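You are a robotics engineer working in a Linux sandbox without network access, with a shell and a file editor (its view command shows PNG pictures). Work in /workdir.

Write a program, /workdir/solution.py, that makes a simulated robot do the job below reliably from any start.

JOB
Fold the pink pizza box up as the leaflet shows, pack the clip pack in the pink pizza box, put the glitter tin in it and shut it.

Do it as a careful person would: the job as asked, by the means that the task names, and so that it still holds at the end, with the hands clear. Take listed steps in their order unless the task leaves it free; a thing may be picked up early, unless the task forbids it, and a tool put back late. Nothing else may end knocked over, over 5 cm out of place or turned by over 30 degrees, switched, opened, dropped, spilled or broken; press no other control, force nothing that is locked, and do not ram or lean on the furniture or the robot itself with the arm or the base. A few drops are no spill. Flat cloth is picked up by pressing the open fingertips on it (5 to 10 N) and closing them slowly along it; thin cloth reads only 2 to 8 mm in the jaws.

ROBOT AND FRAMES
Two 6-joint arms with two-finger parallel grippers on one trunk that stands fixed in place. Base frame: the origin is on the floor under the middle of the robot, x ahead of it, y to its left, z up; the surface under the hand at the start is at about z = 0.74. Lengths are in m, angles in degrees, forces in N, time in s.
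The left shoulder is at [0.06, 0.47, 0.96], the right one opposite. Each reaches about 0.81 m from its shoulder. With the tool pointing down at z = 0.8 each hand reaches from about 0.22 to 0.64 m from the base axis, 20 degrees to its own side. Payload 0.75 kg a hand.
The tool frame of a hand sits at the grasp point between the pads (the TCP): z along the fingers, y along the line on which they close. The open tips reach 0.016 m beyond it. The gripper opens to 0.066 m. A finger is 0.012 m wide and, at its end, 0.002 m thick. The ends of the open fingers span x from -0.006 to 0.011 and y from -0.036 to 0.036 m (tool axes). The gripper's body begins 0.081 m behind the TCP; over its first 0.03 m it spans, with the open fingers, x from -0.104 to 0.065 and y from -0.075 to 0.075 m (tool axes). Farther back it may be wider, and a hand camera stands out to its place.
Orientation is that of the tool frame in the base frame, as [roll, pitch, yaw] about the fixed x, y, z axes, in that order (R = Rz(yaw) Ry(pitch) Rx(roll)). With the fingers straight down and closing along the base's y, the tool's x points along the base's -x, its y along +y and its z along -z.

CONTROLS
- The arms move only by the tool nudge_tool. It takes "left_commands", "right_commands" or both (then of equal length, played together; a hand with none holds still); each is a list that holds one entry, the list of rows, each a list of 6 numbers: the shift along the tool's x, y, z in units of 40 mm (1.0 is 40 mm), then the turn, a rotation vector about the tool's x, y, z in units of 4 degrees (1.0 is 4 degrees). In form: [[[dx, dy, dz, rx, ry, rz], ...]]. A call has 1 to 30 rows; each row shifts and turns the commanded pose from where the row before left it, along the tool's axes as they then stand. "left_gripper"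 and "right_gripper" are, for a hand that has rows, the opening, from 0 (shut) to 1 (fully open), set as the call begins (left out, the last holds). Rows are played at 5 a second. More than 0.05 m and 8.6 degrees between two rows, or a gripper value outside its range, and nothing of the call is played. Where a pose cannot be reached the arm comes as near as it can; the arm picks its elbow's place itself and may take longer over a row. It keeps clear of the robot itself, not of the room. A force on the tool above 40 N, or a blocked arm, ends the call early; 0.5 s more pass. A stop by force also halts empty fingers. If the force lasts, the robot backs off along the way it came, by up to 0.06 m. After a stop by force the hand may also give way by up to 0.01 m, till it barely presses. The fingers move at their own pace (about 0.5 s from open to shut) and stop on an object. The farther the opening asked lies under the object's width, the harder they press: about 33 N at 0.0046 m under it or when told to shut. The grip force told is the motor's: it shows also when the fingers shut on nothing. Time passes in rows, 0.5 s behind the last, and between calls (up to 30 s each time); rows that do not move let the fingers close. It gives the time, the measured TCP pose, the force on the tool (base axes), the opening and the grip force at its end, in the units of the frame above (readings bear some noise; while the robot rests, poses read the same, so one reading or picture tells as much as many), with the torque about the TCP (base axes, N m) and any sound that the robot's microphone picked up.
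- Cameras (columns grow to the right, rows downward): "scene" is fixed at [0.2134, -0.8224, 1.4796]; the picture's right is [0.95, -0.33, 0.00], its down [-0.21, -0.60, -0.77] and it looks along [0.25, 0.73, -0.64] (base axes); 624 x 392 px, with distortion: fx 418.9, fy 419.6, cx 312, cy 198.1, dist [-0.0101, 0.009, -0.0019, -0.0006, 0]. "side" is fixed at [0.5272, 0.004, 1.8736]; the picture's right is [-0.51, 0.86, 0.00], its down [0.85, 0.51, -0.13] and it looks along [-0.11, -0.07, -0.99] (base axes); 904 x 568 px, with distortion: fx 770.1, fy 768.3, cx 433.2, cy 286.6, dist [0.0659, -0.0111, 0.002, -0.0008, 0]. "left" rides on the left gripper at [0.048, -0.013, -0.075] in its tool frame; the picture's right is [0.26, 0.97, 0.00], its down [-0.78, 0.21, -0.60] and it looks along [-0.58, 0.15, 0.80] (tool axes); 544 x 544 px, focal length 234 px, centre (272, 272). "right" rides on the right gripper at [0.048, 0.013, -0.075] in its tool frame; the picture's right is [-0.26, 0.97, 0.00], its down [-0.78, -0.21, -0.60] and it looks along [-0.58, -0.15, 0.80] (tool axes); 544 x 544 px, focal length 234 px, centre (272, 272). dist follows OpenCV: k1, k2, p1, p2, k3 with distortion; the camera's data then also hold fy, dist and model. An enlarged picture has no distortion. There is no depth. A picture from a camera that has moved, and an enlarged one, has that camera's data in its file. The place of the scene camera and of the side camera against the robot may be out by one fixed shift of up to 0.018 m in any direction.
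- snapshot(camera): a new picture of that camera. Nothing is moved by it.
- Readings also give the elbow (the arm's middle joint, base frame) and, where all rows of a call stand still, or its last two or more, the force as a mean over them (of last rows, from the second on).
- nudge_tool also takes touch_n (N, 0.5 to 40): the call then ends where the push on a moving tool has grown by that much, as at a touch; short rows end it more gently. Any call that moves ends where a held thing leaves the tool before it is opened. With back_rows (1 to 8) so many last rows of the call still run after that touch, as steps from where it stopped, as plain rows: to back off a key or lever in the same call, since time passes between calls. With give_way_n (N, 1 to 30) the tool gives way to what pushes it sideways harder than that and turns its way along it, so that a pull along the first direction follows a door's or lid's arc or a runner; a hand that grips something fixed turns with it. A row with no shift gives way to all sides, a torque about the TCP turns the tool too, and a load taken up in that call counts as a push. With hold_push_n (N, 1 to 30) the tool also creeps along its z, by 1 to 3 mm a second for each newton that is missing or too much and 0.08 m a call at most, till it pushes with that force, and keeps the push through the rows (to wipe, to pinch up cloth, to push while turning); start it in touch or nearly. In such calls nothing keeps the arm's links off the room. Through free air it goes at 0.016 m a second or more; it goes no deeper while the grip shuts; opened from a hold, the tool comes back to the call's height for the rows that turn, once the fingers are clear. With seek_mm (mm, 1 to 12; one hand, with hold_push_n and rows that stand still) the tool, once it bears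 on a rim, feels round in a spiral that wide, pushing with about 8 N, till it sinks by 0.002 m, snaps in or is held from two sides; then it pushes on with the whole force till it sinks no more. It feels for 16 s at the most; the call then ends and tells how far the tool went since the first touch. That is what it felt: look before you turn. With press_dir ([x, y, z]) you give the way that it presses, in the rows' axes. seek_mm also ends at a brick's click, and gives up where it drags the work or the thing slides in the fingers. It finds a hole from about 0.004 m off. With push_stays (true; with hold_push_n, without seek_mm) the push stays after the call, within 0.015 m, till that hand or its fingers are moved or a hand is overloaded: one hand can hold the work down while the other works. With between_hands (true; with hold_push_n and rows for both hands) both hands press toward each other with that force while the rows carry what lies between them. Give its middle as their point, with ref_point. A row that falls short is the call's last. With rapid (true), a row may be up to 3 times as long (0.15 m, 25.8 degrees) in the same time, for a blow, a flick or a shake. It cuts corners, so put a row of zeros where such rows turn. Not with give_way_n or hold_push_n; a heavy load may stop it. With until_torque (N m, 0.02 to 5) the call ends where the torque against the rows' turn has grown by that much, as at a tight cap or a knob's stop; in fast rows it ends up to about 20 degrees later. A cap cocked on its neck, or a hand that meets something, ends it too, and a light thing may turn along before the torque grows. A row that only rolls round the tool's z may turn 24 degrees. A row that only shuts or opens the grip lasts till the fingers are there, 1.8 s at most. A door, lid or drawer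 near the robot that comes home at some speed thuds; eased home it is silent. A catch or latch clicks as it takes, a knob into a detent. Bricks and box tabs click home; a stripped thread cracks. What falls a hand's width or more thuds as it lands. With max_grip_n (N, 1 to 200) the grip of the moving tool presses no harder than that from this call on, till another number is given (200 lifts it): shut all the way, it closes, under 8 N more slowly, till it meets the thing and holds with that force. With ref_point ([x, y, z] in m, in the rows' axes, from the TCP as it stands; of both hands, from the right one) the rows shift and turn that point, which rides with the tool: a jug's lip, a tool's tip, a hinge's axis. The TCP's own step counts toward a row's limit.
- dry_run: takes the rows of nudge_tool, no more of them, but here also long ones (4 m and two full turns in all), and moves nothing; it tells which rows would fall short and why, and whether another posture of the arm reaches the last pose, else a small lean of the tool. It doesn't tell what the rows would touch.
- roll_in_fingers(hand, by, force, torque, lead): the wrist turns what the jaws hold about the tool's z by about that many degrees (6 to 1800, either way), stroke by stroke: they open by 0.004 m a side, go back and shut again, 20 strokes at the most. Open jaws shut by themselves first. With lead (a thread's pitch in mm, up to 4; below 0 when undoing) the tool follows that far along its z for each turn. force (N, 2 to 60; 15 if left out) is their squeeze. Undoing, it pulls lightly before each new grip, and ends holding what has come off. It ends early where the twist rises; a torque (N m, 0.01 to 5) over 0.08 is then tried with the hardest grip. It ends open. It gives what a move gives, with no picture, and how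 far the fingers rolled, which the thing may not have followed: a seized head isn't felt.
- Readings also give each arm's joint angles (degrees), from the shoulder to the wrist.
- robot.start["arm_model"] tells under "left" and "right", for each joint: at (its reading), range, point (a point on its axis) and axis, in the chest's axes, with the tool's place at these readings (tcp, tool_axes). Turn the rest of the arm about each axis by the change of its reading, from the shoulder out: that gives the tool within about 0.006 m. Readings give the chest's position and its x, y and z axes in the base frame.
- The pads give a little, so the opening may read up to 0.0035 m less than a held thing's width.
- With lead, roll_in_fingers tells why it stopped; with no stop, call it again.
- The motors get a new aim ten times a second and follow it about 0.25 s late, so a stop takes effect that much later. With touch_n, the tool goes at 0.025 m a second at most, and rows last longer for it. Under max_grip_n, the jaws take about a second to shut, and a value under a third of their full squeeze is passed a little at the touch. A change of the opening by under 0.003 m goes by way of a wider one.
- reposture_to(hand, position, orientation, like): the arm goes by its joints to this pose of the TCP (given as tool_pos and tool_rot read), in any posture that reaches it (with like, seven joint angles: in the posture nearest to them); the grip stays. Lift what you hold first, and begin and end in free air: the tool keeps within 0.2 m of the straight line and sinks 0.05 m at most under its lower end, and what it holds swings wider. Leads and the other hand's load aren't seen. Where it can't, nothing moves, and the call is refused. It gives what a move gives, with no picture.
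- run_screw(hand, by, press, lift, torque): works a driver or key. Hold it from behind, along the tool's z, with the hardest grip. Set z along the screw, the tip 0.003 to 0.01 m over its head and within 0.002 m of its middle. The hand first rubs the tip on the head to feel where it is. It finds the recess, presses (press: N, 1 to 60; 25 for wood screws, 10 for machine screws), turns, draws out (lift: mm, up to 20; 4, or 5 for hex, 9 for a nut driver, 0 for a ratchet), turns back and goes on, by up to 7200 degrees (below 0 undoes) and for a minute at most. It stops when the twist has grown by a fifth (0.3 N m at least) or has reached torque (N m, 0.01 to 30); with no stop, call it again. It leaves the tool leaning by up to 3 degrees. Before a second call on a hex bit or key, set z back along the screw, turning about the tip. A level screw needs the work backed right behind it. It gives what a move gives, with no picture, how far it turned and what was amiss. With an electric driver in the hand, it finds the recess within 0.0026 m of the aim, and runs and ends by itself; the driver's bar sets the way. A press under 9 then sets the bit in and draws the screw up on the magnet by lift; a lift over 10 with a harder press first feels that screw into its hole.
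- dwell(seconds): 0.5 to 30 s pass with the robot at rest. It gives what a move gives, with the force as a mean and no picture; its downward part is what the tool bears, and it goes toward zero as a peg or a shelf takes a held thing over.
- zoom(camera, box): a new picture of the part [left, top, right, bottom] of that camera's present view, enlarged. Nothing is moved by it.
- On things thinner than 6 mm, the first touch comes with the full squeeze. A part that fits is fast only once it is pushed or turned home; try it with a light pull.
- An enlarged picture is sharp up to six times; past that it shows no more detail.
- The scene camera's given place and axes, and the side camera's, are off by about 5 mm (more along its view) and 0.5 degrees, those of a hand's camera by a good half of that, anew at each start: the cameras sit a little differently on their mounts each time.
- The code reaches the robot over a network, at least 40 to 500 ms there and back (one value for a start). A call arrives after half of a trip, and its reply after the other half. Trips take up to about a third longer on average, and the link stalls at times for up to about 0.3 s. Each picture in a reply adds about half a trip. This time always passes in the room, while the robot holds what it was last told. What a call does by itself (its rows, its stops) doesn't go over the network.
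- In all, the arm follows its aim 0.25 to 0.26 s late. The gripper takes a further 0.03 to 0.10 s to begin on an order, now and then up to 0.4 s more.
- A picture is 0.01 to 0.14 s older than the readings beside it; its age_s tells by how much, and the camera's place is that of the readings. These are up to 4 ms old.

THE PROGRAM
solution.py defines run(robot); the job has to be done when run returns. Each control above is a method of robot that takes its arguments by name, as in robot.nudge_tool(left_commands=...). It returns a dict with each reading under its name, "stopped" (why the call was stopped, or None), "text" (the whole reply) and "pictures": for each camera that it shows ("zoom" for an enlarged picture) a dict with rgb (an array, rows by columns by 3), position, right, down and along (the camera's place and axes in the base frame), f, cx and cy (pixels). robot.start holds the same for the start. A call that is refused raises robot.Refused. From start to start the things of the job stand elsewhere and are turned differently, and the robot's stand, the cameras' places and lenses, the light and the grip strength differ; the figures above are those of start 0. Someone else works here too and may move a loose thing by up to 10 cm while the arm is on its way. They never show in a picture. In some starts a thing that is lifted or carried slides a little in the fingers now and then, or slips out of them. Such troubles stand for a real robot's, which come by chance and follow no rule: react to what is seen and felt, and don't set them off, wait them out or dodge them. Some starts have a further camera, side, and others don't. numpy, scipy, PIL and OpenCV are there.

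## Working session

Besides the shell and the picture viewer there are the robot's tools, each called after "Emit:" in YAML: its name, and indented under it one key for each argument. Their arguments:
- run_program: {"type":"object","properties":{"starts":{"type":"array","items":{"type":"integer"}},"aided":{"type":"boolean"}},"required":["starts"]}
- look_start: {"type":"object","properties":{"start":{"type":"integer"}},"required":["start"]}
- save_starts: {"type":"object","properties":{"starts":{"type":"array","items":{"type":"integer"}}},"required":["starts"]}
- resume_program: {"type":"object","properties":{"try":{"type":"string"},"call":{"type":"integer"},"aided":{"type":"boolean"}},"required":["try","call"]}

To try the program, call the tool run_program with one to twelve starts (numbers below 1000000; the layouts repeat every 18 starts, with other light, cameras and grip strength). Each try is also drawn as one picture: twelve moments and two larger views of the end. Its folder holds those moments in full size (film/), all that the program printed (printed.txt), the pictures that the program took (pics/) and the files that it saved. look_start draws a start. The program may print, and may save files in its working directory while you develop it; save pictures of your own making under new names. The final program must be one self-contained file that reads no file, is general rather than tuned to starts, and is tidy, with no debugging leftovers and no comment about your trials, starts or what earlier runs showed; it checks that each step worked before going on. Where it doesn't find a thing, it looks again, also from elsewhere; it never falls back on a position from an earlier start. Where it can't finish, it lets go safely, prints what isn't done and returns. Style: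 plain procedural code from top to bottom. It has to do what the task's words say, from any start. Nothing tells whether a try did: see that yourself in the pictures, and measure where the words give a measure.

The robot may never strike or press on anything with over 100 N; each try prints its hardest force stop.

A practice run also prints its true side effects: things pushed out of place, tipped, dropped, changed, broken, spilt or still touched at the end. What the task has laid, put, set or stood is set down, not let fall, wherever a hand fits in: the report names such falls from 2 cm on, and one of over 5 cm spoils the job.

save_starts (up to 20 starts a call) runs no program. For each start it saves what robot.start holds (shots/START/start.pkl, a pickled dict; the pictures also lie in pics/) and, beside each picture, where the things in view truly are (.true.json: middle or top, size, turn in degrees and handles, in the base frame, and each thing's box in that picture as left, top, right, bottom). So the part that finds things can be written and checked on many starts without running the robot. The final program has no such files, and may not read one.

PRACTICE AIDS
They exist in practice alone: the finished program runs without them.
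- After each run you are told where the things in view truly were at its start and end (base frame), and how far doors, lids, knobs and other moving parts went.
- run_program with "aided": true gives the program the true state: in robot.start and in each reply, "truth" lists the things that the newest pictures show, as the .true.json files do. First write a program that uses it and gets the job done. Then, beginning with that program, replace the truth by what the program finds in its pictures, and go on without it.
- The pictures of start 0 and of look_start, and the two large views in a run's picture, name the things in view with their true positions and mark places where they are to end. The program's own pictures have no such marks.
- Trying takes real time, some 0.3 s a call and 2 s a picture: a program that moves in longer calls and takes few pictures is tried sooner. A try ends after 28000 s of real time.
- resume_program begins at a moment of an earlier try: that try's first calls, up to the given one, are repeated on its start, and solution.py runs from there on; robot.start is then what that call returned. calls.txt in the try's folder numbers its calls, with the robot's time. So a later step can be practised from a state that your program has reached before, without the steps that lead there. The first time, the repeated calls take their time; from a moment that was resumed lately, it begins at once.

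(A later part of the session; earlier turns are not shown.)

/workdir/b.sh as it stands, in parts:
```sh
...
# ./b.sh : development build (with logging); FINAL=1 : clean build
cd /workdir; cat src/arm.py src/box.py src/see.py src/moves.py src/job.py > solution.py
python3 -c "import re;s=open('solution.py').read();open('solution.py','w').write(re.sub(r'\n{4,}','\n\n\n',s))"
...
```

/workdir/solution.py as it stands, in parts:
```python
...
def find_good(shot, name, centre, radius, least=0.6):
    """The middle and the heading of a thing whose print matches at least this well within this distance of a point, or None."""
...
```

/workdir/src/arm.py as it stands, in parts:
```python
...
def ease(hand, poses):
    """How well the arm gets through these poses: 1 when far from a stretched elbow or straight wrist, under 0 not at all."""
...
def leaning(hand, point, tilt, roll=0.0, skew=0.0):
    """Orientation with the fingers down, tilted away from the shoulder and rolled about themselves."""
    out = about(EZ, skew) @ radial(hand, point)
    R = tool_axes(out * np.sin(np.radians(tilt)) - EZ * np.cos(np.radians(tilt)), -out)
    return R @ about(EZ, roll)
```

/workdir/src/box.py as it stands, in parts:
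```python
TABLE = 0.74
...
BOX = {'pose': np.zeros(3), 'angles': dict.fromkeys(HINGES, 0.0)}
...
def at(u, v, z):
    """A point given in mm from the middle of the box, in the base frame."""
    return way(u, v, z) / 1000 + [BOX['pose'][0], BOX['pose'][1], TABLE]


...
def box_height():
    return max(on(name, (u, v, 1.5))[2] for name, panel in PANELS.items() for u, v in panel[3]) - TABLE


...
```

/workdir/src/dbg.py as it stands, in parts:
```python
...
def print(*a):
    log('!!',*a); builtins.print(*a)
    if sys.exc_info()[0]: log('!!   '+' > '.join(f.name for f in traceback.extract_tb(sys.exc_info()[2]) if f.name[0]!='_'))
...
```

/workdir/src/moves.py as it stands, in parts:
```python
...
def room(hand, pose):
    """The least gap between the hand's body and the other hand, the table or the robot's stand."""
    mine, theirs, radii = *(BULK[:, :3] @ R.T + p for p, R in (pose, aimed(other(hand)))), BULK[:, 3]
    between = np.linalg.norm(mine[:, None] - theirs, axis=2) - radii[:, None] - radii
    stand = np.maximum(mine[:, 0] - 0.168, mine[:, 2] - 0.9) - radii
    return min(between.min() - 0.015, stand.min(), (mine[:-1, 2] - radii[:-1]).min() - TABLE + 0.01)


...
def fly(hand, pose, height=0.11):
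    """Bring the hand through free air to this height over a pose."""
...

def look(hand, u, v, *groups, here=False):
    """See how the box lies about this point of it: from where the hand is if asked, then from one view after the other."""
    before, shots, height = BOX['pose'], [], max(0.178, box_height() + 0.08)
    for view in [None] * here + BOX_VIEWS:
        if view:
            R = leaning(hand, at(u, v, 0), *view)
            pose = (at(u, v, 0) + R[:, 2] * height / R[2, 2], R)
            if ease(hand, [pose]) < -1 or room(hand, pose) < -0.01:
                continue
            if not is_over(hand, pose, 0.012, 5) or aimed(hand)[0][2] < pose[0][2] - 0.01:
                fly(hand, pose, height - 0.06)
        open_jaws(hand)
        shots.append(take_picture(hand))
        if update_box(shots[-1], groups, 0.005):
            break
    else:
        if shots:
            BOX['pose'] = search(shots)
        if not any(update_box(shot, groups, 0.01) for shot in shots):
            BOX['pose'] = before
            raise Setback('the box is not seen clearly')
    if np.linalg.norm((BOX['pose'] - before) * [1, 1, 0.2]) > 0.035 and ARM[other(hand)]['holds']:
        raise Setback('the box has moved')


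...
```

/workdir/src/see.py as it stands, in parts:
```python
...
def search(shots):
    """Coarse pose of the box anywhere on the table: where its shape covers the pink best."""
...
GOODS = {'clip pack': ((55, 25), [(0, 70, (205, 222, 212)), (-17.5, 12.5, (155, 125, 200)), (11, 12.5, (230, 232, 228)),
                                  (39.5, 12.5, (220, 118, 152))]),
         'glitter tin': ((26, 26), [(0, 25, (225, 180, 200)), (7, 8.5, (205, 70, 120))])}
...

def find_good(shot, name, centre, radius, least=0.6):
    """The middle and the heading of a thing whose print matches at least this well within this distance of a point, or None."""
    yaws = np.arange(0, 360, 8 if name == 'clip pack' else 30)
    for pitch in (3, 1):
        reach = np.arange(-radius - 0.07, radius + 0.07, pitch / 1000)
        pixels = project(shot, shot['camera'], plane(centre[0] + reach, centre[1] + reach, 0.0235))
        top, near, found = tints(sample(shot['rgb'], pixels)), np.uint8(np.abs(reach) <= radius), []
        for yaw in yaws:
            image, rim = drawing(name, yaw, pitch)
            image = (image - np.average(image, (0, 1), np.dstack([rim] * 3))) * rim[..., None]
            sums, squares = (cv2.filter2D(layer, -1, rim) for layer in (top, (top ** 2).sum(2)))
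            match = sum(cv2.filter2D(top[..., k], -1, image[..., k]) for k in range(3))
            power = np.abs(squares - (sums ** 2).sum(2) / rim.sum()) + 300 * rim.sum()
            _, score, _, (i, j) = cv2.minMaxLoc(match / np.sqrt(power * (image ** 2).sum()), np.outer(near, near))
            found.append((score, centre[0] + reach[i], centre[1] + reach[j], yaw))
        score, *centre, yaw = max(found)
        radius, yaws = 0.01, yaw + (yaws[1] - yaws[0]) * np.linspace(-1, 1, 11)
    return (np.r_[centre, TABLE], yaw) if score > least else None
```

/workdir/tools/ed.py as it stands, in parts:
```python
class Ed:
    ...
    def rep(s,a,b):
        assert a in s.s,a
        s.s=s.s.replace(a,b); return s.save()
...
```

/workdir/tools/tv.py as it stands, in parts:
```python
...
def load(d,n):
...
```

View /workdir/view/a.png

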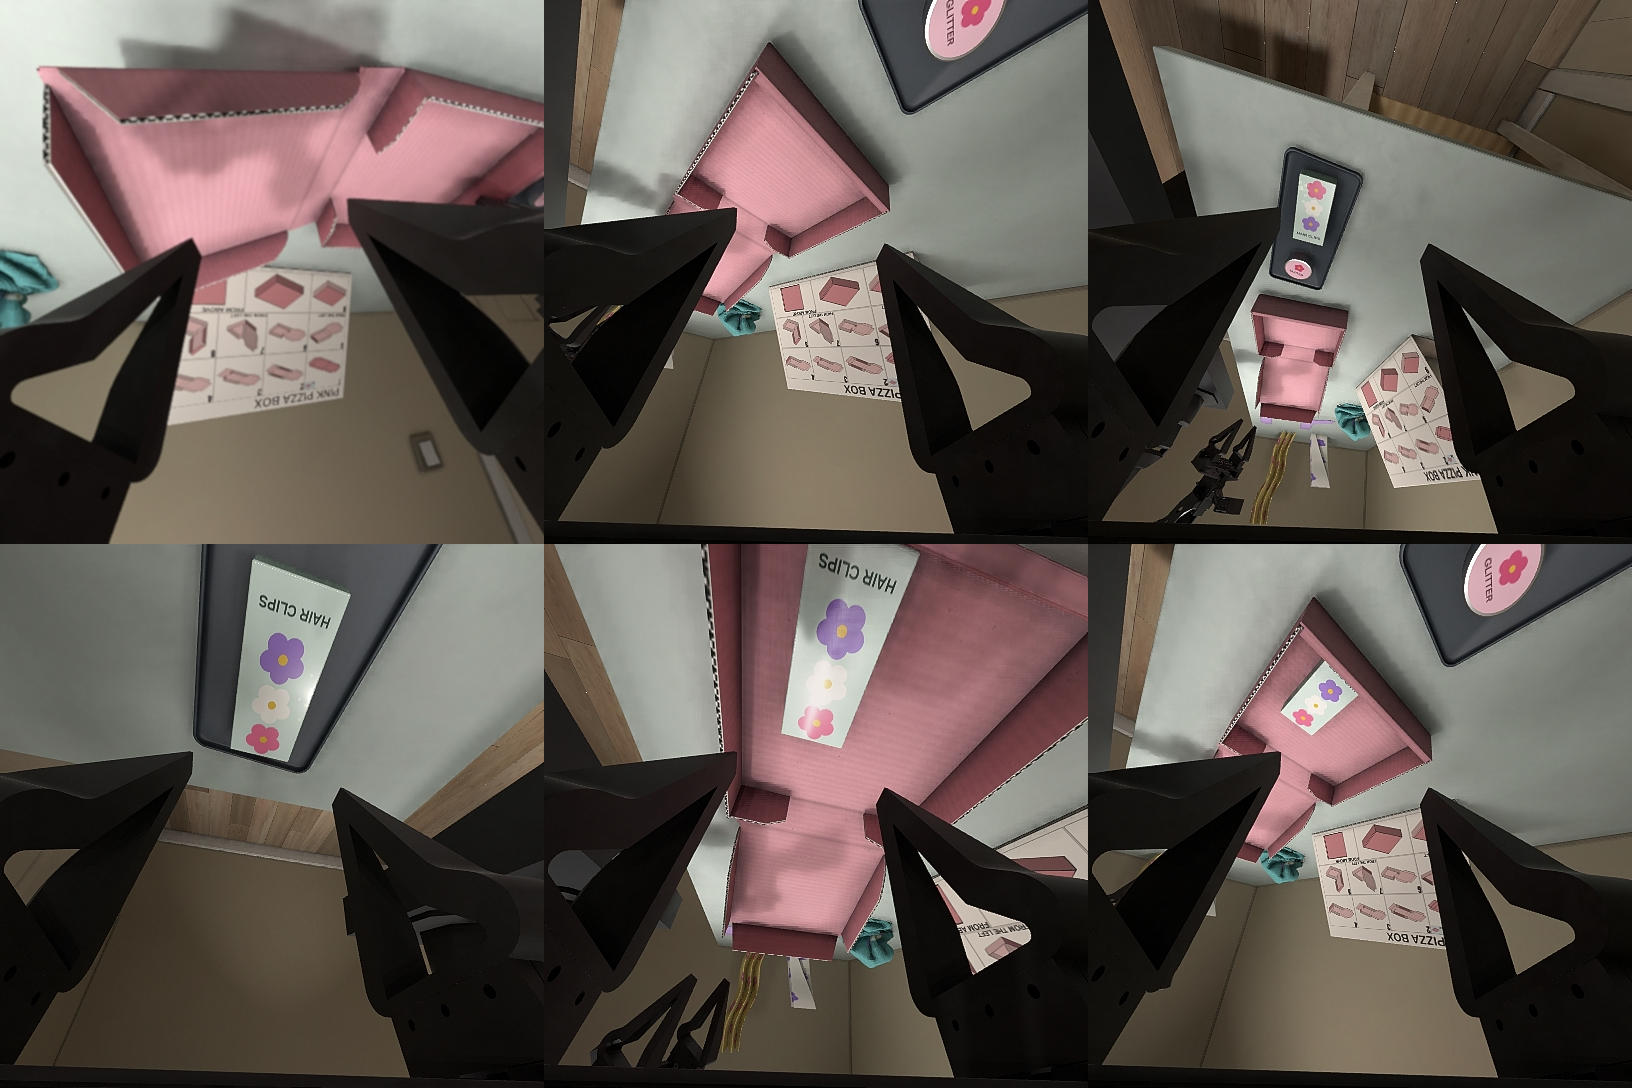

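```bash
cd /workdir && cat runs/044_start310/pics/489_left.json | head -c 1500; echo; cat > /tmp/g.py <<'E'
import sys,json,cv2,numpy as np
sys.path.insert(0,'/workdir')
import solution as S
def shot(n,d='runs/044_start310'):
    j=json.load(open('%s/pics/%s_left.json'%(d,n)))
    rgb=cv2.imread('%s/pics/%s_left.png'%(d,n))[...,::-1]
    return dict(rgb=rgb,f=j['f'],cx=j['cx'],cy=j['cy'],camera=(np.array(j['position']),np.column_stack([j[k] for k in('right','down','along')])))
for n,c,r in (('487',(0.44,0.32),0.33),('489',(0.384,0.262),0.13),('499',(0.352,-0.078),0.13)):
    s=shot(n)
    print(n,s['camera'][0],[ (l,S.find_good(s,'clip pack',np.array(c),r,l)) for l in (0.0,0.6,0.7,0.8)])
E
python3 /tmp/g.py
```

```text
{"position": [0.3947, 0.19, 0.9202], "right": [-0.9655, -0.2342, -0.1143], "down": [-0.2295, 0.556, 0.7988], "along": [-0.1235, 0.7975, -0.5906], "f": 233.5, "cx": 272.0, "cy": 272.0, "age_s": 0.111}
487 [0.4238 0.452  1.0703] [(0.0, (array([0.389, 0.268, 0.74 ]), np.float64(91.2))), (0.6, (array([0.389, 0.268, 0.74 ]), np.float64(91.2))), (0.7, (array([0.389, 0.268, 0.74 ]), np.float64(91.2))), (0.8, None)]
489 [0.3947 0.19   0.9202] [(0.0, (array([0.392, 0.266, 0.74 ]), np.float64(89.6))), (0.6, (array([0.392, 0.266, 0.74 ]), np.float64(89.6))), (0.7, (array([0.392, 0.266, 0.74 ]), np.float64(89.6))), (0.8, (array([0.392, 0.266, 0.74 ]), np.float64(89.6)))]
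499 [ 0.3305 -0.0036  0.9208] [(0.0, (array([ 0.349, -0.056,  0.74 ]), np.float64(275.2))), (0.6, None), (0.7, None), (0.8, None)]
```

```bash
cd /workdir && cat src/dbg.py; ls runs/043_start232 | head -40
```

```text
# ---- development wrapper (not part of the final program)
import pickle, time, base64, sys, builtins, traceback, copy
np.set_printoptions(precision=1,suppress=True,linewidth=200)
SHORT={'right side':'near','left side':'far','right front ear':'near front ear','left front ear':'far front ear','right back ear':'near back ear','left back ear':'far back ear','front wall':'front','wall top':'top','inner wall':'inner','back wall':'back','lid':'lid','right lid wing':'near wing','left lid wing':'far wing','lid flap':'flap'}
DBG={'said':{},'reply':{},'true':{}}
def ab(k): return k if ' ' not in k else ''.join(w[0] for w in k.split())
def true_angles(truth): return {SHORT[t['name'][15:]]:t['now'] for t in truth if 'now' in t and t['name'][15:] in SHORT}
def true_box(truth):
    b=[t for t in truth if t['name']=='pink pizza box']
    return (b[0]['centre'],b[0]['yaw'],b[0]['tilt']) if b else None
def local(p):
    b=BOX['pose']; return turn([0,0,-b[2]])@(p-[b[0],b[1],TABLE])*1000
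_LOGF=open('log.txt','w')
def log(*a): builtins.print(*a,file=_LOGF,flush=True)
def print(*a):
    log('!!',*a); builtins.print(*a)
    if sys.exc_info()[0]: log('!!   '+' > '.join(f.name for f in traceback.extract_tb(sys.exc_info()[2]) if f.name[0]!='_'))
def caller(skip=('move','follow','play','_p','caller','say','_j','_u','_f','_e','<genexpr>')):
    f=sys._getframe()
    while f.f_code.co_name in skip: f=f.f_back
    return f.f_code.co_name
def say(tag,h):
    r=DBG['reply']; I=lambda v:','.join('%.0f'%x for x in v); truth=r.get('truth',[])
    s='%s n%d t%.0f %s %s e%s F%s w%.1f '%(tag,WORLD['robot'].n,r['time'],h[0],I(local(true_pose(h)[0])),I(local(true_pose(h)[0])-local(aimed(h)[0])),I(turn([0,0,-BOX['pose'][2]])@ARM[h]['force']),1000*ARM[h]['width'])
    ta=true_angles(truth); old=DBG['said']
    s+=' '.join('%s=%.0f'%(ab(k),v) for k,v in sorted(ta.items()) if abs(v-old.get(k,0))>1)
    old.update({k:v for k,v in ta.items() if abs(v-old.get(k,0))>1}); b=true_box(truth)
    if b: s+=' B%d,%d,%.0f'%(*(np.array(b[0][:2])*1000),b[1]%360-180)+(' z%d tilt%d'%(b[0][2]*1000-741,b[2]) if b[2] or b[0][2]>.743 else '')
    if ARM[h]['holds'] in GOODS or tag in('stow',): s+=''.join(' %s%s'%(t['name'][0],I(np.r_[local(np.array(t['centre'])),t.get('tilt',0)])) for t in truth if t['name'] in GOODS)
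    log(s)
class Counted:
    def __init__(s,r,n): s.r=r; s.n=n; s.start=r.start; s.Refused=r.Refused; s.is_fake=type(r).__name__=='R'
    def __getattr__(s,k):
        def _c(**kw):
            if DBG['reply'].get('time',0)>1450: raise SystemExit('dev time limit')
            s.n+=1; r=getattr(s.r,k)(**kw)
            if k=='snapshot':
                DBG['truth']=r.get('truth',[])
                if not s.is_fake: pickle.dump((kw,{c:{a:b for a,b in p.items() if a!='rgb'} for c,p in r['pictures'].items()},r.get('truth'),ARM,BOX),open('snap%03d.pkl'%s.n,'wb'))
            else:
                DBG['reply']=r; odd=[l[:110] for l in r['text'].split('\n') if 'out of reach' in l or 'heard' in l]
                if r['stopped'] or odd: log('CUT' if r['stopped'] else 'NOTE','n%d'%s.n,(r['stopped'] or '')[11:85],*odd)
            return r
        return _c
_play,_jump,_update,_track,_set_up,_find,_easiest,_cal=play,jump,update_box,track,set_up,find_good,easiest,calibrate
def _p(hand,*a,**k):
    ok=_play(hand,*a,**k); say(caller(),hand); return ok
def _t(*a):
    DBG['seen']=_track(*a); return DBG['seen']
def _u(shot,groups,slack):
    t=time.process_time(); old=dict(BOX['angles']); ok=_update(shot,groups,slack); s=DBG['seen']; ta=true_angles(DBG['truth']); b=true_box(DBG['truth']); sd=dict(zip(HINGES,np.sqrt(np.diag(s['covariance']))[9:]))
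    loose=[n for g in groups for n in g[0]]
    if not WORLD['robot'].is_fake: pickle.dump((groups,slack),open('look%03d.pkl'%WORLD['robot'].n,'wb'))
    log('SEEN' if ok else 'UNSEEN','n%d'%WORLD['robot'].n,shot['hand'][0],'%d/%d'%(s['matched'].sum(),s['expected'].sum()),'P%d,%d,%.0f'%(*(s['pose'][:2]*1000),np.degrees(s['pose'][2])),'d%.0f,%.0f'%tuple((s['pose'][:2]-b[0][:2])*1000) if b else '',
        ' '.join('%s=%.0f%s%s'%(ab(n),s['angles'][n],'(%.0f)'%ta[n] if n in ta else '','~%.0f'%sd[n] if sd[n]>2.5 else '') for n in HINGES if n in loose or abs(s['angles'][n]-ta.get(n,old[n]))>4),'%.1fs'%(time.process_time()-t))
    return ok
def _f(shot,name,*a):
    r=_find(shot,name,*a); t=[x for x in DBG['truth'] if x['name']==name]
    log('GOOD n%d'%WORLD['robot'].n,name,r and (r[0][:2]*1000,round(r[1])),t and (np.array(t[0]['centre'])*1000,t[0]['yaw']+90,t[0].get('tilt'))); return r
def _e(hand,choices,shared=None,least=-1.0):
    c=_easiest(hand,choices,shared,least); r=1000*min(room(hand,p) for p in c[:shared]); e=ease(hand,c)
    if r<8 or e<.5: log('TIGHT',hand,caller(),[x[0] is c for x in choices].index(True),'room %.0f ease %.2f'%(r,e))
    return c
def _k(shots):
    t=time.process_time(); n=_cal(shots); b=true_box(WORLD['robot'].start.get('truth',[])); log('CAL',n,BOX['pose']*[1000,1000,57.3],b and (np.array(b[0])*1000,b[1]%360-180),'%.0fs'%(time.process_time()-t)); return n
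play,update_box,track,find_good,easiest,calibrate=_p,_u,_t,_f,_e,_k
def _wrap(f):
    def _s(attempt):
        f(attempt); pickle.dump((f.__name__,WORLD['robot'].n,ARM,BOX,{k:v for k,v in WORLD.items() if k!='robot'}),open('cp_%s.pkl'%f.__name__,'wb')); log('CP',f.__name__,WORLD['robot'].n,'t%.0f'%DBG['reply'].get('time',0))
    _s.name=f.__name__; return _s
STEPS[:]=[(_wrap(f),w) for f,w in STEPS]
def set_up(robot):
    DBG['reply']=robot.start
    if RESUME:
        name,n,a,b,w=pickle.loads(base64.b64decode(RESUME)); ARM.update(a); BOX.update(b); WORLD.update(w); del STEPS[:[f.name for f,_ in STEPS].index(name)+1]
        WORLD['robot']=Counted(robot,n)
    else: _set_up(robot); WORLD['robot']=Counted(robot,0)
calls.txt
cp_back_ears.pkl
cp_back_wall.pkl
cp_clip_pack.pkl
cp_find_blank.pkl
cp_front_ears.pkl
cp_front_wall.pkl
cp_glitter_tin.pkl
cp_inner_wall.pkl
cp_lid.pkl
cp_side_walls.pkl
cp_wings_and_flap.pkl
film
film.png
log.txt
look033.pkl
look042.pkl
look051.pkl
look060.pkl
look071.pkl
look087.pkl
look099.pkl
look110.pkl
look126.pkl
look135.pkl
look144.pkl
look153.pkl
look165.pkl
look178.pkl
look192.pkl
look195.pkl
look198.pkl
look204.pkl
look212.pkl
look213.pkl
look223.pkl
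look231.pkl
look232.pkl
look234.pkl
look245.pkl
```

```bash
cd /workdir && for d in runs/04[1-3]_start*; do echo -n "$d "; grep -E "^stow" $d/log.txt | grep -E " w(4|5)" | awk '{print}' | grep -oE " (c|g)-?[0-9]+,-?[0-9]+,[0-9]+,[0-9]+" >/dev/null; grep -E "^GOOD" $d/log.txt | wc -l | tr '\n' ' '; grep -E "^(stow|release)" $d/log.txt | grep -E " c-?[0-9]+,-?[0-9]+,1[0-9],| g-?[0-9]+,-?[0-9]+,1[0-9]," | tail -1 | grep -oE " [cg]-?[0-9]+,-?[0-9]+,[0-9]+,[0-9]+" | tr '\n' ' '; echo; done; sed -n '/CP back_wall/,/CP glitter/p' runs/043_start232/log.txt | cut -c1-200
```

```text
runs/041_start200 6  c-41,21,13,0  g44,39,13,0 
runs/041_start201 8  c-39,19,13,0  g44,39,13,0 
runs/041_start203 7  c-47,17,13,0  g37,35,13,0 
runs/041_start204 6  c-42,17,13,0  g43,34,13,0 
runs/041_start205 8  c-48,12,13,0  g40,31,13,0 
runs/041_start206 6  c-45,22,13,0  g41,38,13,0 
runs/041_start208 6  c-43,13,13,0  g40,32,13,0 
runs/041_start211 6  c-47,24,13,0  g37,38,13,0 
runs/041_start213 0 
runs/041_start214 6  c-54,11,13,0  g27,37,13,0 
runs/041_start216 6  c-49,18,13,0  g33,38,13,0 
runs/041_start217 27  c-46,18,13,0  g69,415,14,0 
runs/042_start220 6  c-46,18,13,0  g38,35,13,0 
runs/042_start221 7  c-45,17,13,0  g36,38,13,0 
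runs/042_start222 7  c-41,15,13,0  g43,33,13,0 
runs/042_start223 7  c-48,10,13,0  g41,29,13,0 
runs/042_start224 6  c-44,20,13,0  g40,36,13,0 
runs/042_start225 6  c-47,13,13,0  g39,32,13,0 
runs/042_start226 6  c-44,16,13,0  g40,35,13,0 
runs/042_start227 8  c-37,14,13,0  g49,31,13,0 
runs/042_start228 6  c-45,13,13,0  g37,37,13,0 
runs/042_start229 6  c-46,24,13,0  g37,40,13,0 
runs/042_start230 6  c-48,20,13,0  g36,36,13,0 
runs/042_start231 7  c-51,15,13,0  g33,32,13,0 
runs/043_start232 6  c-47,13,13,0  g35,32,13,0 
runs/043_start233 7  c-44,14,13,0  g37,33,13,0 
runs/043_start234 6  c-50,21,13,0  g34,40,13,0 
runs/043_start235 6  c-41,19,13,0  g43,38,13,0 
runs/043_start236 6  c-42,17,13,0  g42,39,13,0 
runs/043_start237 8  c-42,18,13,0  g40,35,13,0 
runs/043_start238 6  c-45,21,13,0  g38,35,13,0 
runs/043_start239 6  c-47,18,13,0  g41,37,13,0 
runs/043_start240 6  c-42,20,13,0  g40,36,13,0 
runs/043_start241 8  c-48,14,13,0  g40,35,13,0 
runs/043_start242 6  c-44,20,13,0  g39,40,13,0 
runs/043_start243 6  c-49,14,13,0  g36,35,13,0 
CP back_wall 495 t707
rise n496 t708 l -5,101,154 e-1,-0,-4 F-0,-1,-2 w29.5  B388,-98,2
open_jaws n498 t711 l -59,155,209 e-1,1,-9 F2,-0,0 w65.7  B388,-98,2
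SEEN n499 l 225/227 P393,-95,2 d5,2  0.4s
GOOD n501 clip pack (array([477., 240.]), 331) (array([476., 238., 754.]), -29.0, 0)
GOOD n503 clip pack (array([478., 241.]), 331) (array([476., 238., 754.]), -29.0, 0)
stow n504 t722 l 94,335,8 e-1,1,-3 F1,-1,2 w65.7  B388,-98,2 c93,331,14,0 g-10,402,14,0
stow n505 t724 l 95,335,8 e-0,1,-3 F0,-0,5 w48.4  B388,-98,2 c94,332,14,0 g-10,402,14,0
stow n506 t725 l 95,334,76 e0,0,-2 F0,-1,-3 w48.4  B388,-98,2 c95,332,82,0 g-10,402,14,0
stow n507 t729 l -42,17,74 e-0,2,-4 F-4,6,-1 w48.4  B388,-98,2 c-48,13,80,0 g-10,402,14,0
stow n508 t731 l -42,15,8 e0,-0,-0 F-1,2,5 w48.4  B388,-98,2 c-47,12,13,0 g-10,402,14,0
release n509 t732 l -43,16,5 e-1,1,-3 F-0,1,3 w65.9  B387,-98,2 c-48,12,13,0 g-10,402,14,0
release n510 t733 l -43,25,37 e-1,-0,-4 F3,-5,-2 w66.0  B386,-96,2 c-50,13,13,0 g-10,402,14,0
rise n511 t734 l -43,26,106 e-1,1,-4 F0,0,-3 w66.0  B386,-96,2
GOOD n512 clip pack (array([348.7, -82.1]), 272) (array([343., -84., 753.]), -88.0, 0)
CP clip_pack 512 t734
rise n513 t736 l -43,28,150 e-1,3,-5 F0,0,-1 w66.0  B386,-96,2
SEEN n515 l 215/220 P390,-93,2 d5,2  0.3s
GOOD n517 glitter tin (array([373., 308.]), 306) (array([371., 306., 754.]), -43.0, 0)
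GOOD n519 glitter tin (array([374., 308.]), 306) (array([371., 306., 754.]), -43.0, 0)
stow n520 t747 l -1,403,11 e0,0,-0 F1,-0,1 w66.0  B386,-96,2 c-47,12,13,0 g-4,400,14,0
stow n521 t748 l -1,403,10 e1,0,-1 F-0,0,6 w51.0  B386,-96,2 c-47,12,13,0 g-5,401,14,0
stow n522 t750 l -2,403,77 e-0,0,-1 F-0,-0,-3 w51.0  B386,-96,2 c-47,12,13,0 g-5,401,81,0
stow n523 t754 l 40,33,75 e-2,-2,-3 F-4,6,0 w51.0  B386,-96,2 c-47,12,13,0 g35,31,79,1
stow n524 t755 l 40,32,10 e-2,-3,2 F-2,2,4 w51.0  B386,-96,2 c-47,12,13,0 g35,31,13,0
release n525 t756 l 40,32,8 e-2,-3,0 F-2,2,2 w66.0  B386,-96,2 c-47,12,13,0 g35,31,13,0
release n526 t757 l 36,46,38 e1,-2,-2 F3,-5,-3 w66.1  B386,-95,2 c-47,13,13,0 g35,32,13,0
rise n527 t759 l 34,50,105 e-1,3,-5 F1,-1,-2 w66.1  B386,-95,2
GOOD n528 glitter tin (array([428.4, -57.3]), 18) (array([425., -61., 753.]), 34.0, 0)
CP glitter_tin 528 t759
```

```bash
cd /workdir && python3 - <<'E'
import sys; sys.path.insert(0,'tools')
from ed import Ed
e=Ed('src/moves.py')
e.rep('''def look(hand, u, v, *groups, here=False):''','''def box_view(hand, u, v, view):
    """Pose from which the hand looks at this point of the box, or None if it has no room there."""
    R = leaning(hand, at(u, v, 0), *view)
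    pose = (at(u, v, 0) + R[:, 2] * max(0.178, box_height() + 0.08) / R[2, 2], R)
    return pose if ease(hand, [pose]) >= -1 and room(hand, pose) >= -0.01 else None


def look(hand, u, v, *groups, here=False):''')
e.rep('''    before, shots, height = BOX['pose'], [], max(0.178, box_height() + 0.08)
''','''    before, shots = BOX['pose'], []
''')
e.rep('''            R = leaning(hand, at(u, v, 0), *view)
            pose = (at(u, v, 0) + R[:, 2] * height / R[2, 2], R)
            if ease(hand, [pose]) < -1 or room(hand, pose) < -0.01:
                continue
''','''            pose = box_view(hand, u, v, view)
            if pose is None:
                continue
''')
e.rep('''fly(hand, pose, height - 0.06)''','''fly(hand, pose, pose[0][2] - TABLE - 0.06)''')
E
cat tools/ed.py; grep -n "def box_view" -A32 src/moves.py
```

```text
class Ed:
    def __init__(s,f): s.f='/workdir/'+f; s.s=open(s.f).read()
    def rep(s,a,b):
        assert a in s.s,a
        s.s=s.s.replace(a,b); return s.save()
    def sub(s,name,text):
        a=s.s.index('def '+name+'('); import re; m=re.search(r'\n\n\n(?=\S)',s.s[a:]); b=a+m.end() if m else len(s.s)
        s.s=s.s[:a]+(text.strip('\n')+'\n\n\n' if text.strip() else '')+s.s[b:]; return s.save()
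    def save(s): open(s.f,'w').write(s.s); return s
97:def box_view(hand, u, v, view):
98-    """Pose from which the hand looks at this point of the box, or None if it has no room there."""
99-    R = leaning(hand, at(u, v, 0), *view)
100-    pose = (at(u, v, 0) + R[:, 2] * max(0.178, box_height() + 0.08) / R[2, 2], R)
101-    return pose if ease(hand, [pose]) >= -1 and room(hand, pose) >= -0.01 else None
102-
103-
104-def look(hand, u, v, *groups, here=False):
105-    """See how the box lies about this point of it: from where the hand is if asked, then from one view after the other."""
106-    before, shots = BOX['pose'], []
107-    for view in [None] * here + BOX_VIEWS:
108-        if view:
109-            pose = box_view(hand, u, v, view)
110-            if pose is None:
111-                continue
112-            if not is_over(hand, pose, 0.012, 5) or aimed(hand)[0][2] < pose[0][2] - 0.01:
113-                fly(hand, pose, pose[0][2] - TABLE - 0.06)
114-        open_jaws(hand)
115-        shots.append(take_picture(hand))
116-        if update_box(shots[-1], groups, 0.005):
117-            break
118-    else:
119-        if shots:
120-            BOX['pose'] = search(shots)
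121-        if not any(update_box(shot, groups, 0.01) for shot in shots):
122-            BOX['pose'] = before
123-            raise Setback('the box is not seen clearly')
124-    if np.linalg.norm((BOX['pose'] - before) * [1, 1, 0.2]) > 0.035 and ARM[other(hand)]['holds']:
125-        raise Setback('the box has moved')
126-
127-
128-def stand_on(hand, point, R, force):
129-    """Press the open fingertips on flat card or on the table."""
```

```bash
cd /workdir && sed -n 1,40p tools/all.py; cat tools/tv.py | head -30
```

```text
"""tools/all.py RUNDIR... : replay all snaps in order with the present src; print looks that differ from the log / from the truth"""
import sys,re; sys.path.insert(0,'/workdir/tools')
from tv import *
for d in sys.argv[1:]:
    FINGERS.update(left=True,right=True); logs={int(m[2]):(m,l) for l in open(d+'/log.txt') for m in [re.match(r'(UN)?SEEN n(\d+) \w (\d+)/(\d+) ',l)] if m}
    ns=sorted(int(f[-7:-4]) for f in glob.glob(d+'/snap*.pkl')); shots=[]; so=sn=k=0
    for n in ns:
        shot,groups,slack,ta,b,_=load(d,n)
        if len(shots)<12:
            shots.append(shot)
            if len(shots)==12:
                BOX['pose']=np.array([.38,-.1,0]); BOX['pose']=search(shots); calibrate(shots); print(d[-3:],'CAL',calibrate(shots),[l.split()[1] for l in open(d+'/log.txt') if l.startswith('CAL')][:2],flush=True)
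        if n in logs:
            m,l=logs[n]; old=int(m[3])/(int(m[4])+5)
            if old>.87 and not m[1]: continue
            s=track(shot,groups,slack); so+=old; sn+=s['share']; k+=1
            loose=[x for g in groups for x in g[0]]; err=max([0]+[abs(s['angles'][x]-ta[x]) for x in loose[:1] if x in ta])
            olderr=max([0]+[abs(int(a)-int(c)) for a,c in re.findall(r'=(-?\d+)\((-?\d+)\)',l)[:1]])
            if max(err,olderr if loose else 0)>5 or s['share']<.7 or old<.7: print('OLD',l.strip()[:110]); report('NEW',shot,s,groups,ta,b); sys.stdout.flush()
    print(d[-3:],k,'share %.2f -> %.2f'%(so/max(k,1),sn/max(k,1)),flush=True)
"""tools/tv.py RUNDIR n [n...] : redo the look of these snaps with the present src and draw it -> view/a.png (env G=groups expr)"""
import pickle,glob,sys,os,time,json
W='/workdir/'
for f in ('arm','box','see','moves','job'): exec(open(W+'src/%s.py'%f).read())
SH={'right side':'near','left side':'far','right front ear':'near front ear','left front ear':'far front ear','right back ear':'near back ear','left back ear':'far back ear','front wall':'front','wall top':'top','inner wall':'inner','back wall':'back','lid':'lid','right lid wing':'near wing','left lid wing':'far wing','lid flap':'flap'}
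ab=lambda k: k if ' ' not in k else ''.join(w[0] for w in k.split())
_J={}
def load(d,n):
    kw,pics,truth,A,B=pickle.load(open('%s/snap%03d.pkl'%(d,n),'rb')); h=kw['camera']; p=pics[h]
    if 'rgb' not in p:
        if d not in _J: _J[d]=[(f,json.load(open(f))) for f in sorted(glob.glob(d+'/pics/*.json')) if not f.endswith('.true.json')]
        f=min((np.linalg.norm(np.array(j['position'])-p['position'])+np.linalg.norm(np.array(j['along'])-p['along'])+1e-7*abs(int(os.path.basename(f).split('_')[0])-n),f) for f,j in _J[d] if h in os.path.basename(f))[1]
        p['rgb']=cv2.imread(f[:-5]+'.png')[...,::-1].copy(); p['file']=f[:-5]+'.png'
    ARM.update(A); BOX['pose']=B['pose']; BOX['angles']={**dict.fromkeys(HINGES,0.),**B['angles']}
    truth=truth or []
    ta={SH[t['name'][15:]]:t['now'] for t in truth if 'now' in t and t['name'][15:] in SH}; b=[x for x in truth if x['name']=='pink pizza box']
    lf='%s/look%03d.pkl'%(d,n); groups,slack=pickle.load(open(lf,'rb')) if os.path.exists(lf) else ([],.005)
    if os.environ.get('G'): groups=eval(os.environ['G'])
    return develop(h,p),groups,slack,ta,(b[0] if b else None),truth
def draw(shot,seen,name):
    im=cv2.resize(shot['rgb'][...,::-1].copy(),None,fx=2,fy=2); pl,fl,px,n=outline_in(shot,seen['camera'],frames(seen['pose'],seen['angles']),list(PANELS)); o,f=find_edges(shot,px,n,3)
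    for p,a,b in zip(px,o,f): cv2.circle(im,tuple(np.round((p*2+.5)*16).astype(int).tolist()),32,(0,255,0) if b and abs(a)<1.5 else (255,0,0),-1,cv2.LINE_AA,4)
    cv2.putText(im,name,(5,30),0,1,(0,255,255),2); return im
def report(tag,shot,s,groups,ta,b):
    sd=dict(zip(HINGES,np.sqrt(np.diag(s['covariance']))[9:])); loose=[n for g in groups for n in g[0]]
    print(tag,shot['hand'][0],'%d/%d'%(s['matched'].sum(),s['expected'].sum()),b and ((s['pose'][:2]-b['centre'][:2])*1000).round(),' '.join('%s=%.0f(%.0f)~%.1f'%(ab(n),s['angles'][n],ta.get(n,-99),sd[n]) for n in HINGES if n in loose or abs(s['angles'][n]-ta.get(n,s['angles'][n]))>4))
if __name__=='__main__':
    ims=[]; d=None
    for a in sys.argv[1:]:
        if not a.isdigit(): d=a; continue
```

```bash
cd /workdir && nproc && cat > /tmp/sc.py <<'E'
import sys,re,inspect; sys.path.insert(0,'/workdir/tools')
import tv
from tv import *
src=open('/workdir/src/see.py').read(); a=src.index('def find_good'); exec(src[a:].replace("return (np.r_[centre, TABLE], yaw) if score > least else None","return score,centre,yaw"),tv.__dict__)
for d in sys.argv[1:]:
    L=open(d+'/log.txt').read()
    out=d[-3:]
    for cp in ('back_wall','clip_pack','glitter_tin'):
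        m=re.search(r'CP %s .*?SEEN n(\d+)'%cp,L,re.S)
        if not m: continue
        shot,_,_,ta,b,truth=load(d,int(m[1]))
        out+=' |'
        for name in GOODS:
            s,c,y=tv.find_good(shot,name,at(0,0,0),0.13); t=[x for x in truth if x['name']==name]
            e=np.linalg.norm(np.array(c)-t[0]['centre'][:2])*1000 if t else 999
            out+=' %s %.2f%s'%(name[0],s,'(%.0f)'%e if e<40 else '-')
    print(out,flush=True)
E
ls -d runs/04[23]_start* | OMP_NUM_THREADS=1 xargs -P4 -n6 python3 /tmp/sc.py
```

```text
2
226 | c 0.31- g 0.29- | c 0.78(1) g 0.48- | c 0.77(2) g 0.63(1)
232 | c 0.31- g 0.26- | c 0.85(6) g 0.52- | c 0.84(5) g 0.75(5)
220 | c 0.30- g 0.25- | c 0.85(5) g 0.52- | c 0.86(5) g 0.74(5)
238 | c 0.33- g 0.28- | c 0.84(4) g 0.50- | c 0.84(3) g 0.72(4)
227 | c 0.30- g 0.25- | c 0.84(6) g 0.52- | c 0.84(6) g 0.78(7)
221 | c 0.30- g 0.27- | c 0.86(4) g 0.52- | c 0.86(4) g 0.76(4)
233 | c 0.31- g 0.27- | c 0.86(2) g 0.52- | c 0.86(2) g 0.76(2)
239 | c 0.34- g 0.28- | c 0.85(4) g 0.51- | c 0.85(4) g 0.76(3)
234 | c 0.30- g 0.25- | c 0.85(6) g 0.54- | c 0.86(6) g 0.77(5)
222 | c 0.34- g 0.28- | c 0.83(3) g 0.50- | c 0.84(3) g 0.75(4)
228 | c 0.29- g 0.27- | c 0.86(2) g 0.52- | c 0.85(2) g 0.74(1)
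240 | c 0.26- g 0.27- | c 0.83(5) g 0.49- | c 0.82(5) g 0.73(7)
235 | c 0.31- g 0.28- | c 0.84(4) g 0.51- | c 0.84(4) g 0.73(5)
223 | c 0.29- g 0.26- | c 0.85(4) g 0.51- | c 0.84(4) g 0.76(4)
241 | c 0.29- g 0.25- | c 0.84(4) g 0.51- | c 0.84(4) g 0.76(4)
229 | c 0.30- g 0.28- | c 0.86(5) g 0.54- | c 0.87(5) g 0.77(4)
224 | c 0.27- g 0.26- | c 0.84(4) g 0.52- | c 0.84(3) g 0.75(1)
236 | c 0.31- g 0.27- | c 0.86(2) g 0.53- | c 0.86(2) g 0.78(2)
242 | c 0.31- g 0.27- | c 0.84(5) g 0.50- | c 0.83(4) g 0.73(4)
230 | c 0.29- g 0.24- | c 0.85(2) g 0.51- | c 0.85(2) g 0.75(2)
237 | c 0.30- g 0.24- | c 0.84(2) g 0.53- | c 0.84(2) g 0.72(2)
225 | c 0.30- g 0.26- | c 0.84(6) g 0.51- | c 0.83(6) g 0.76(6)
243 | c 0.29- g 0.23- | c 0.85(7) g 0.51- | c 0.85(7) g 0.78(7)
231 | c 0.35- g 0.28- | c 0.68(7) g 0.41- | c 0.75(7) g 0.67(6)
```

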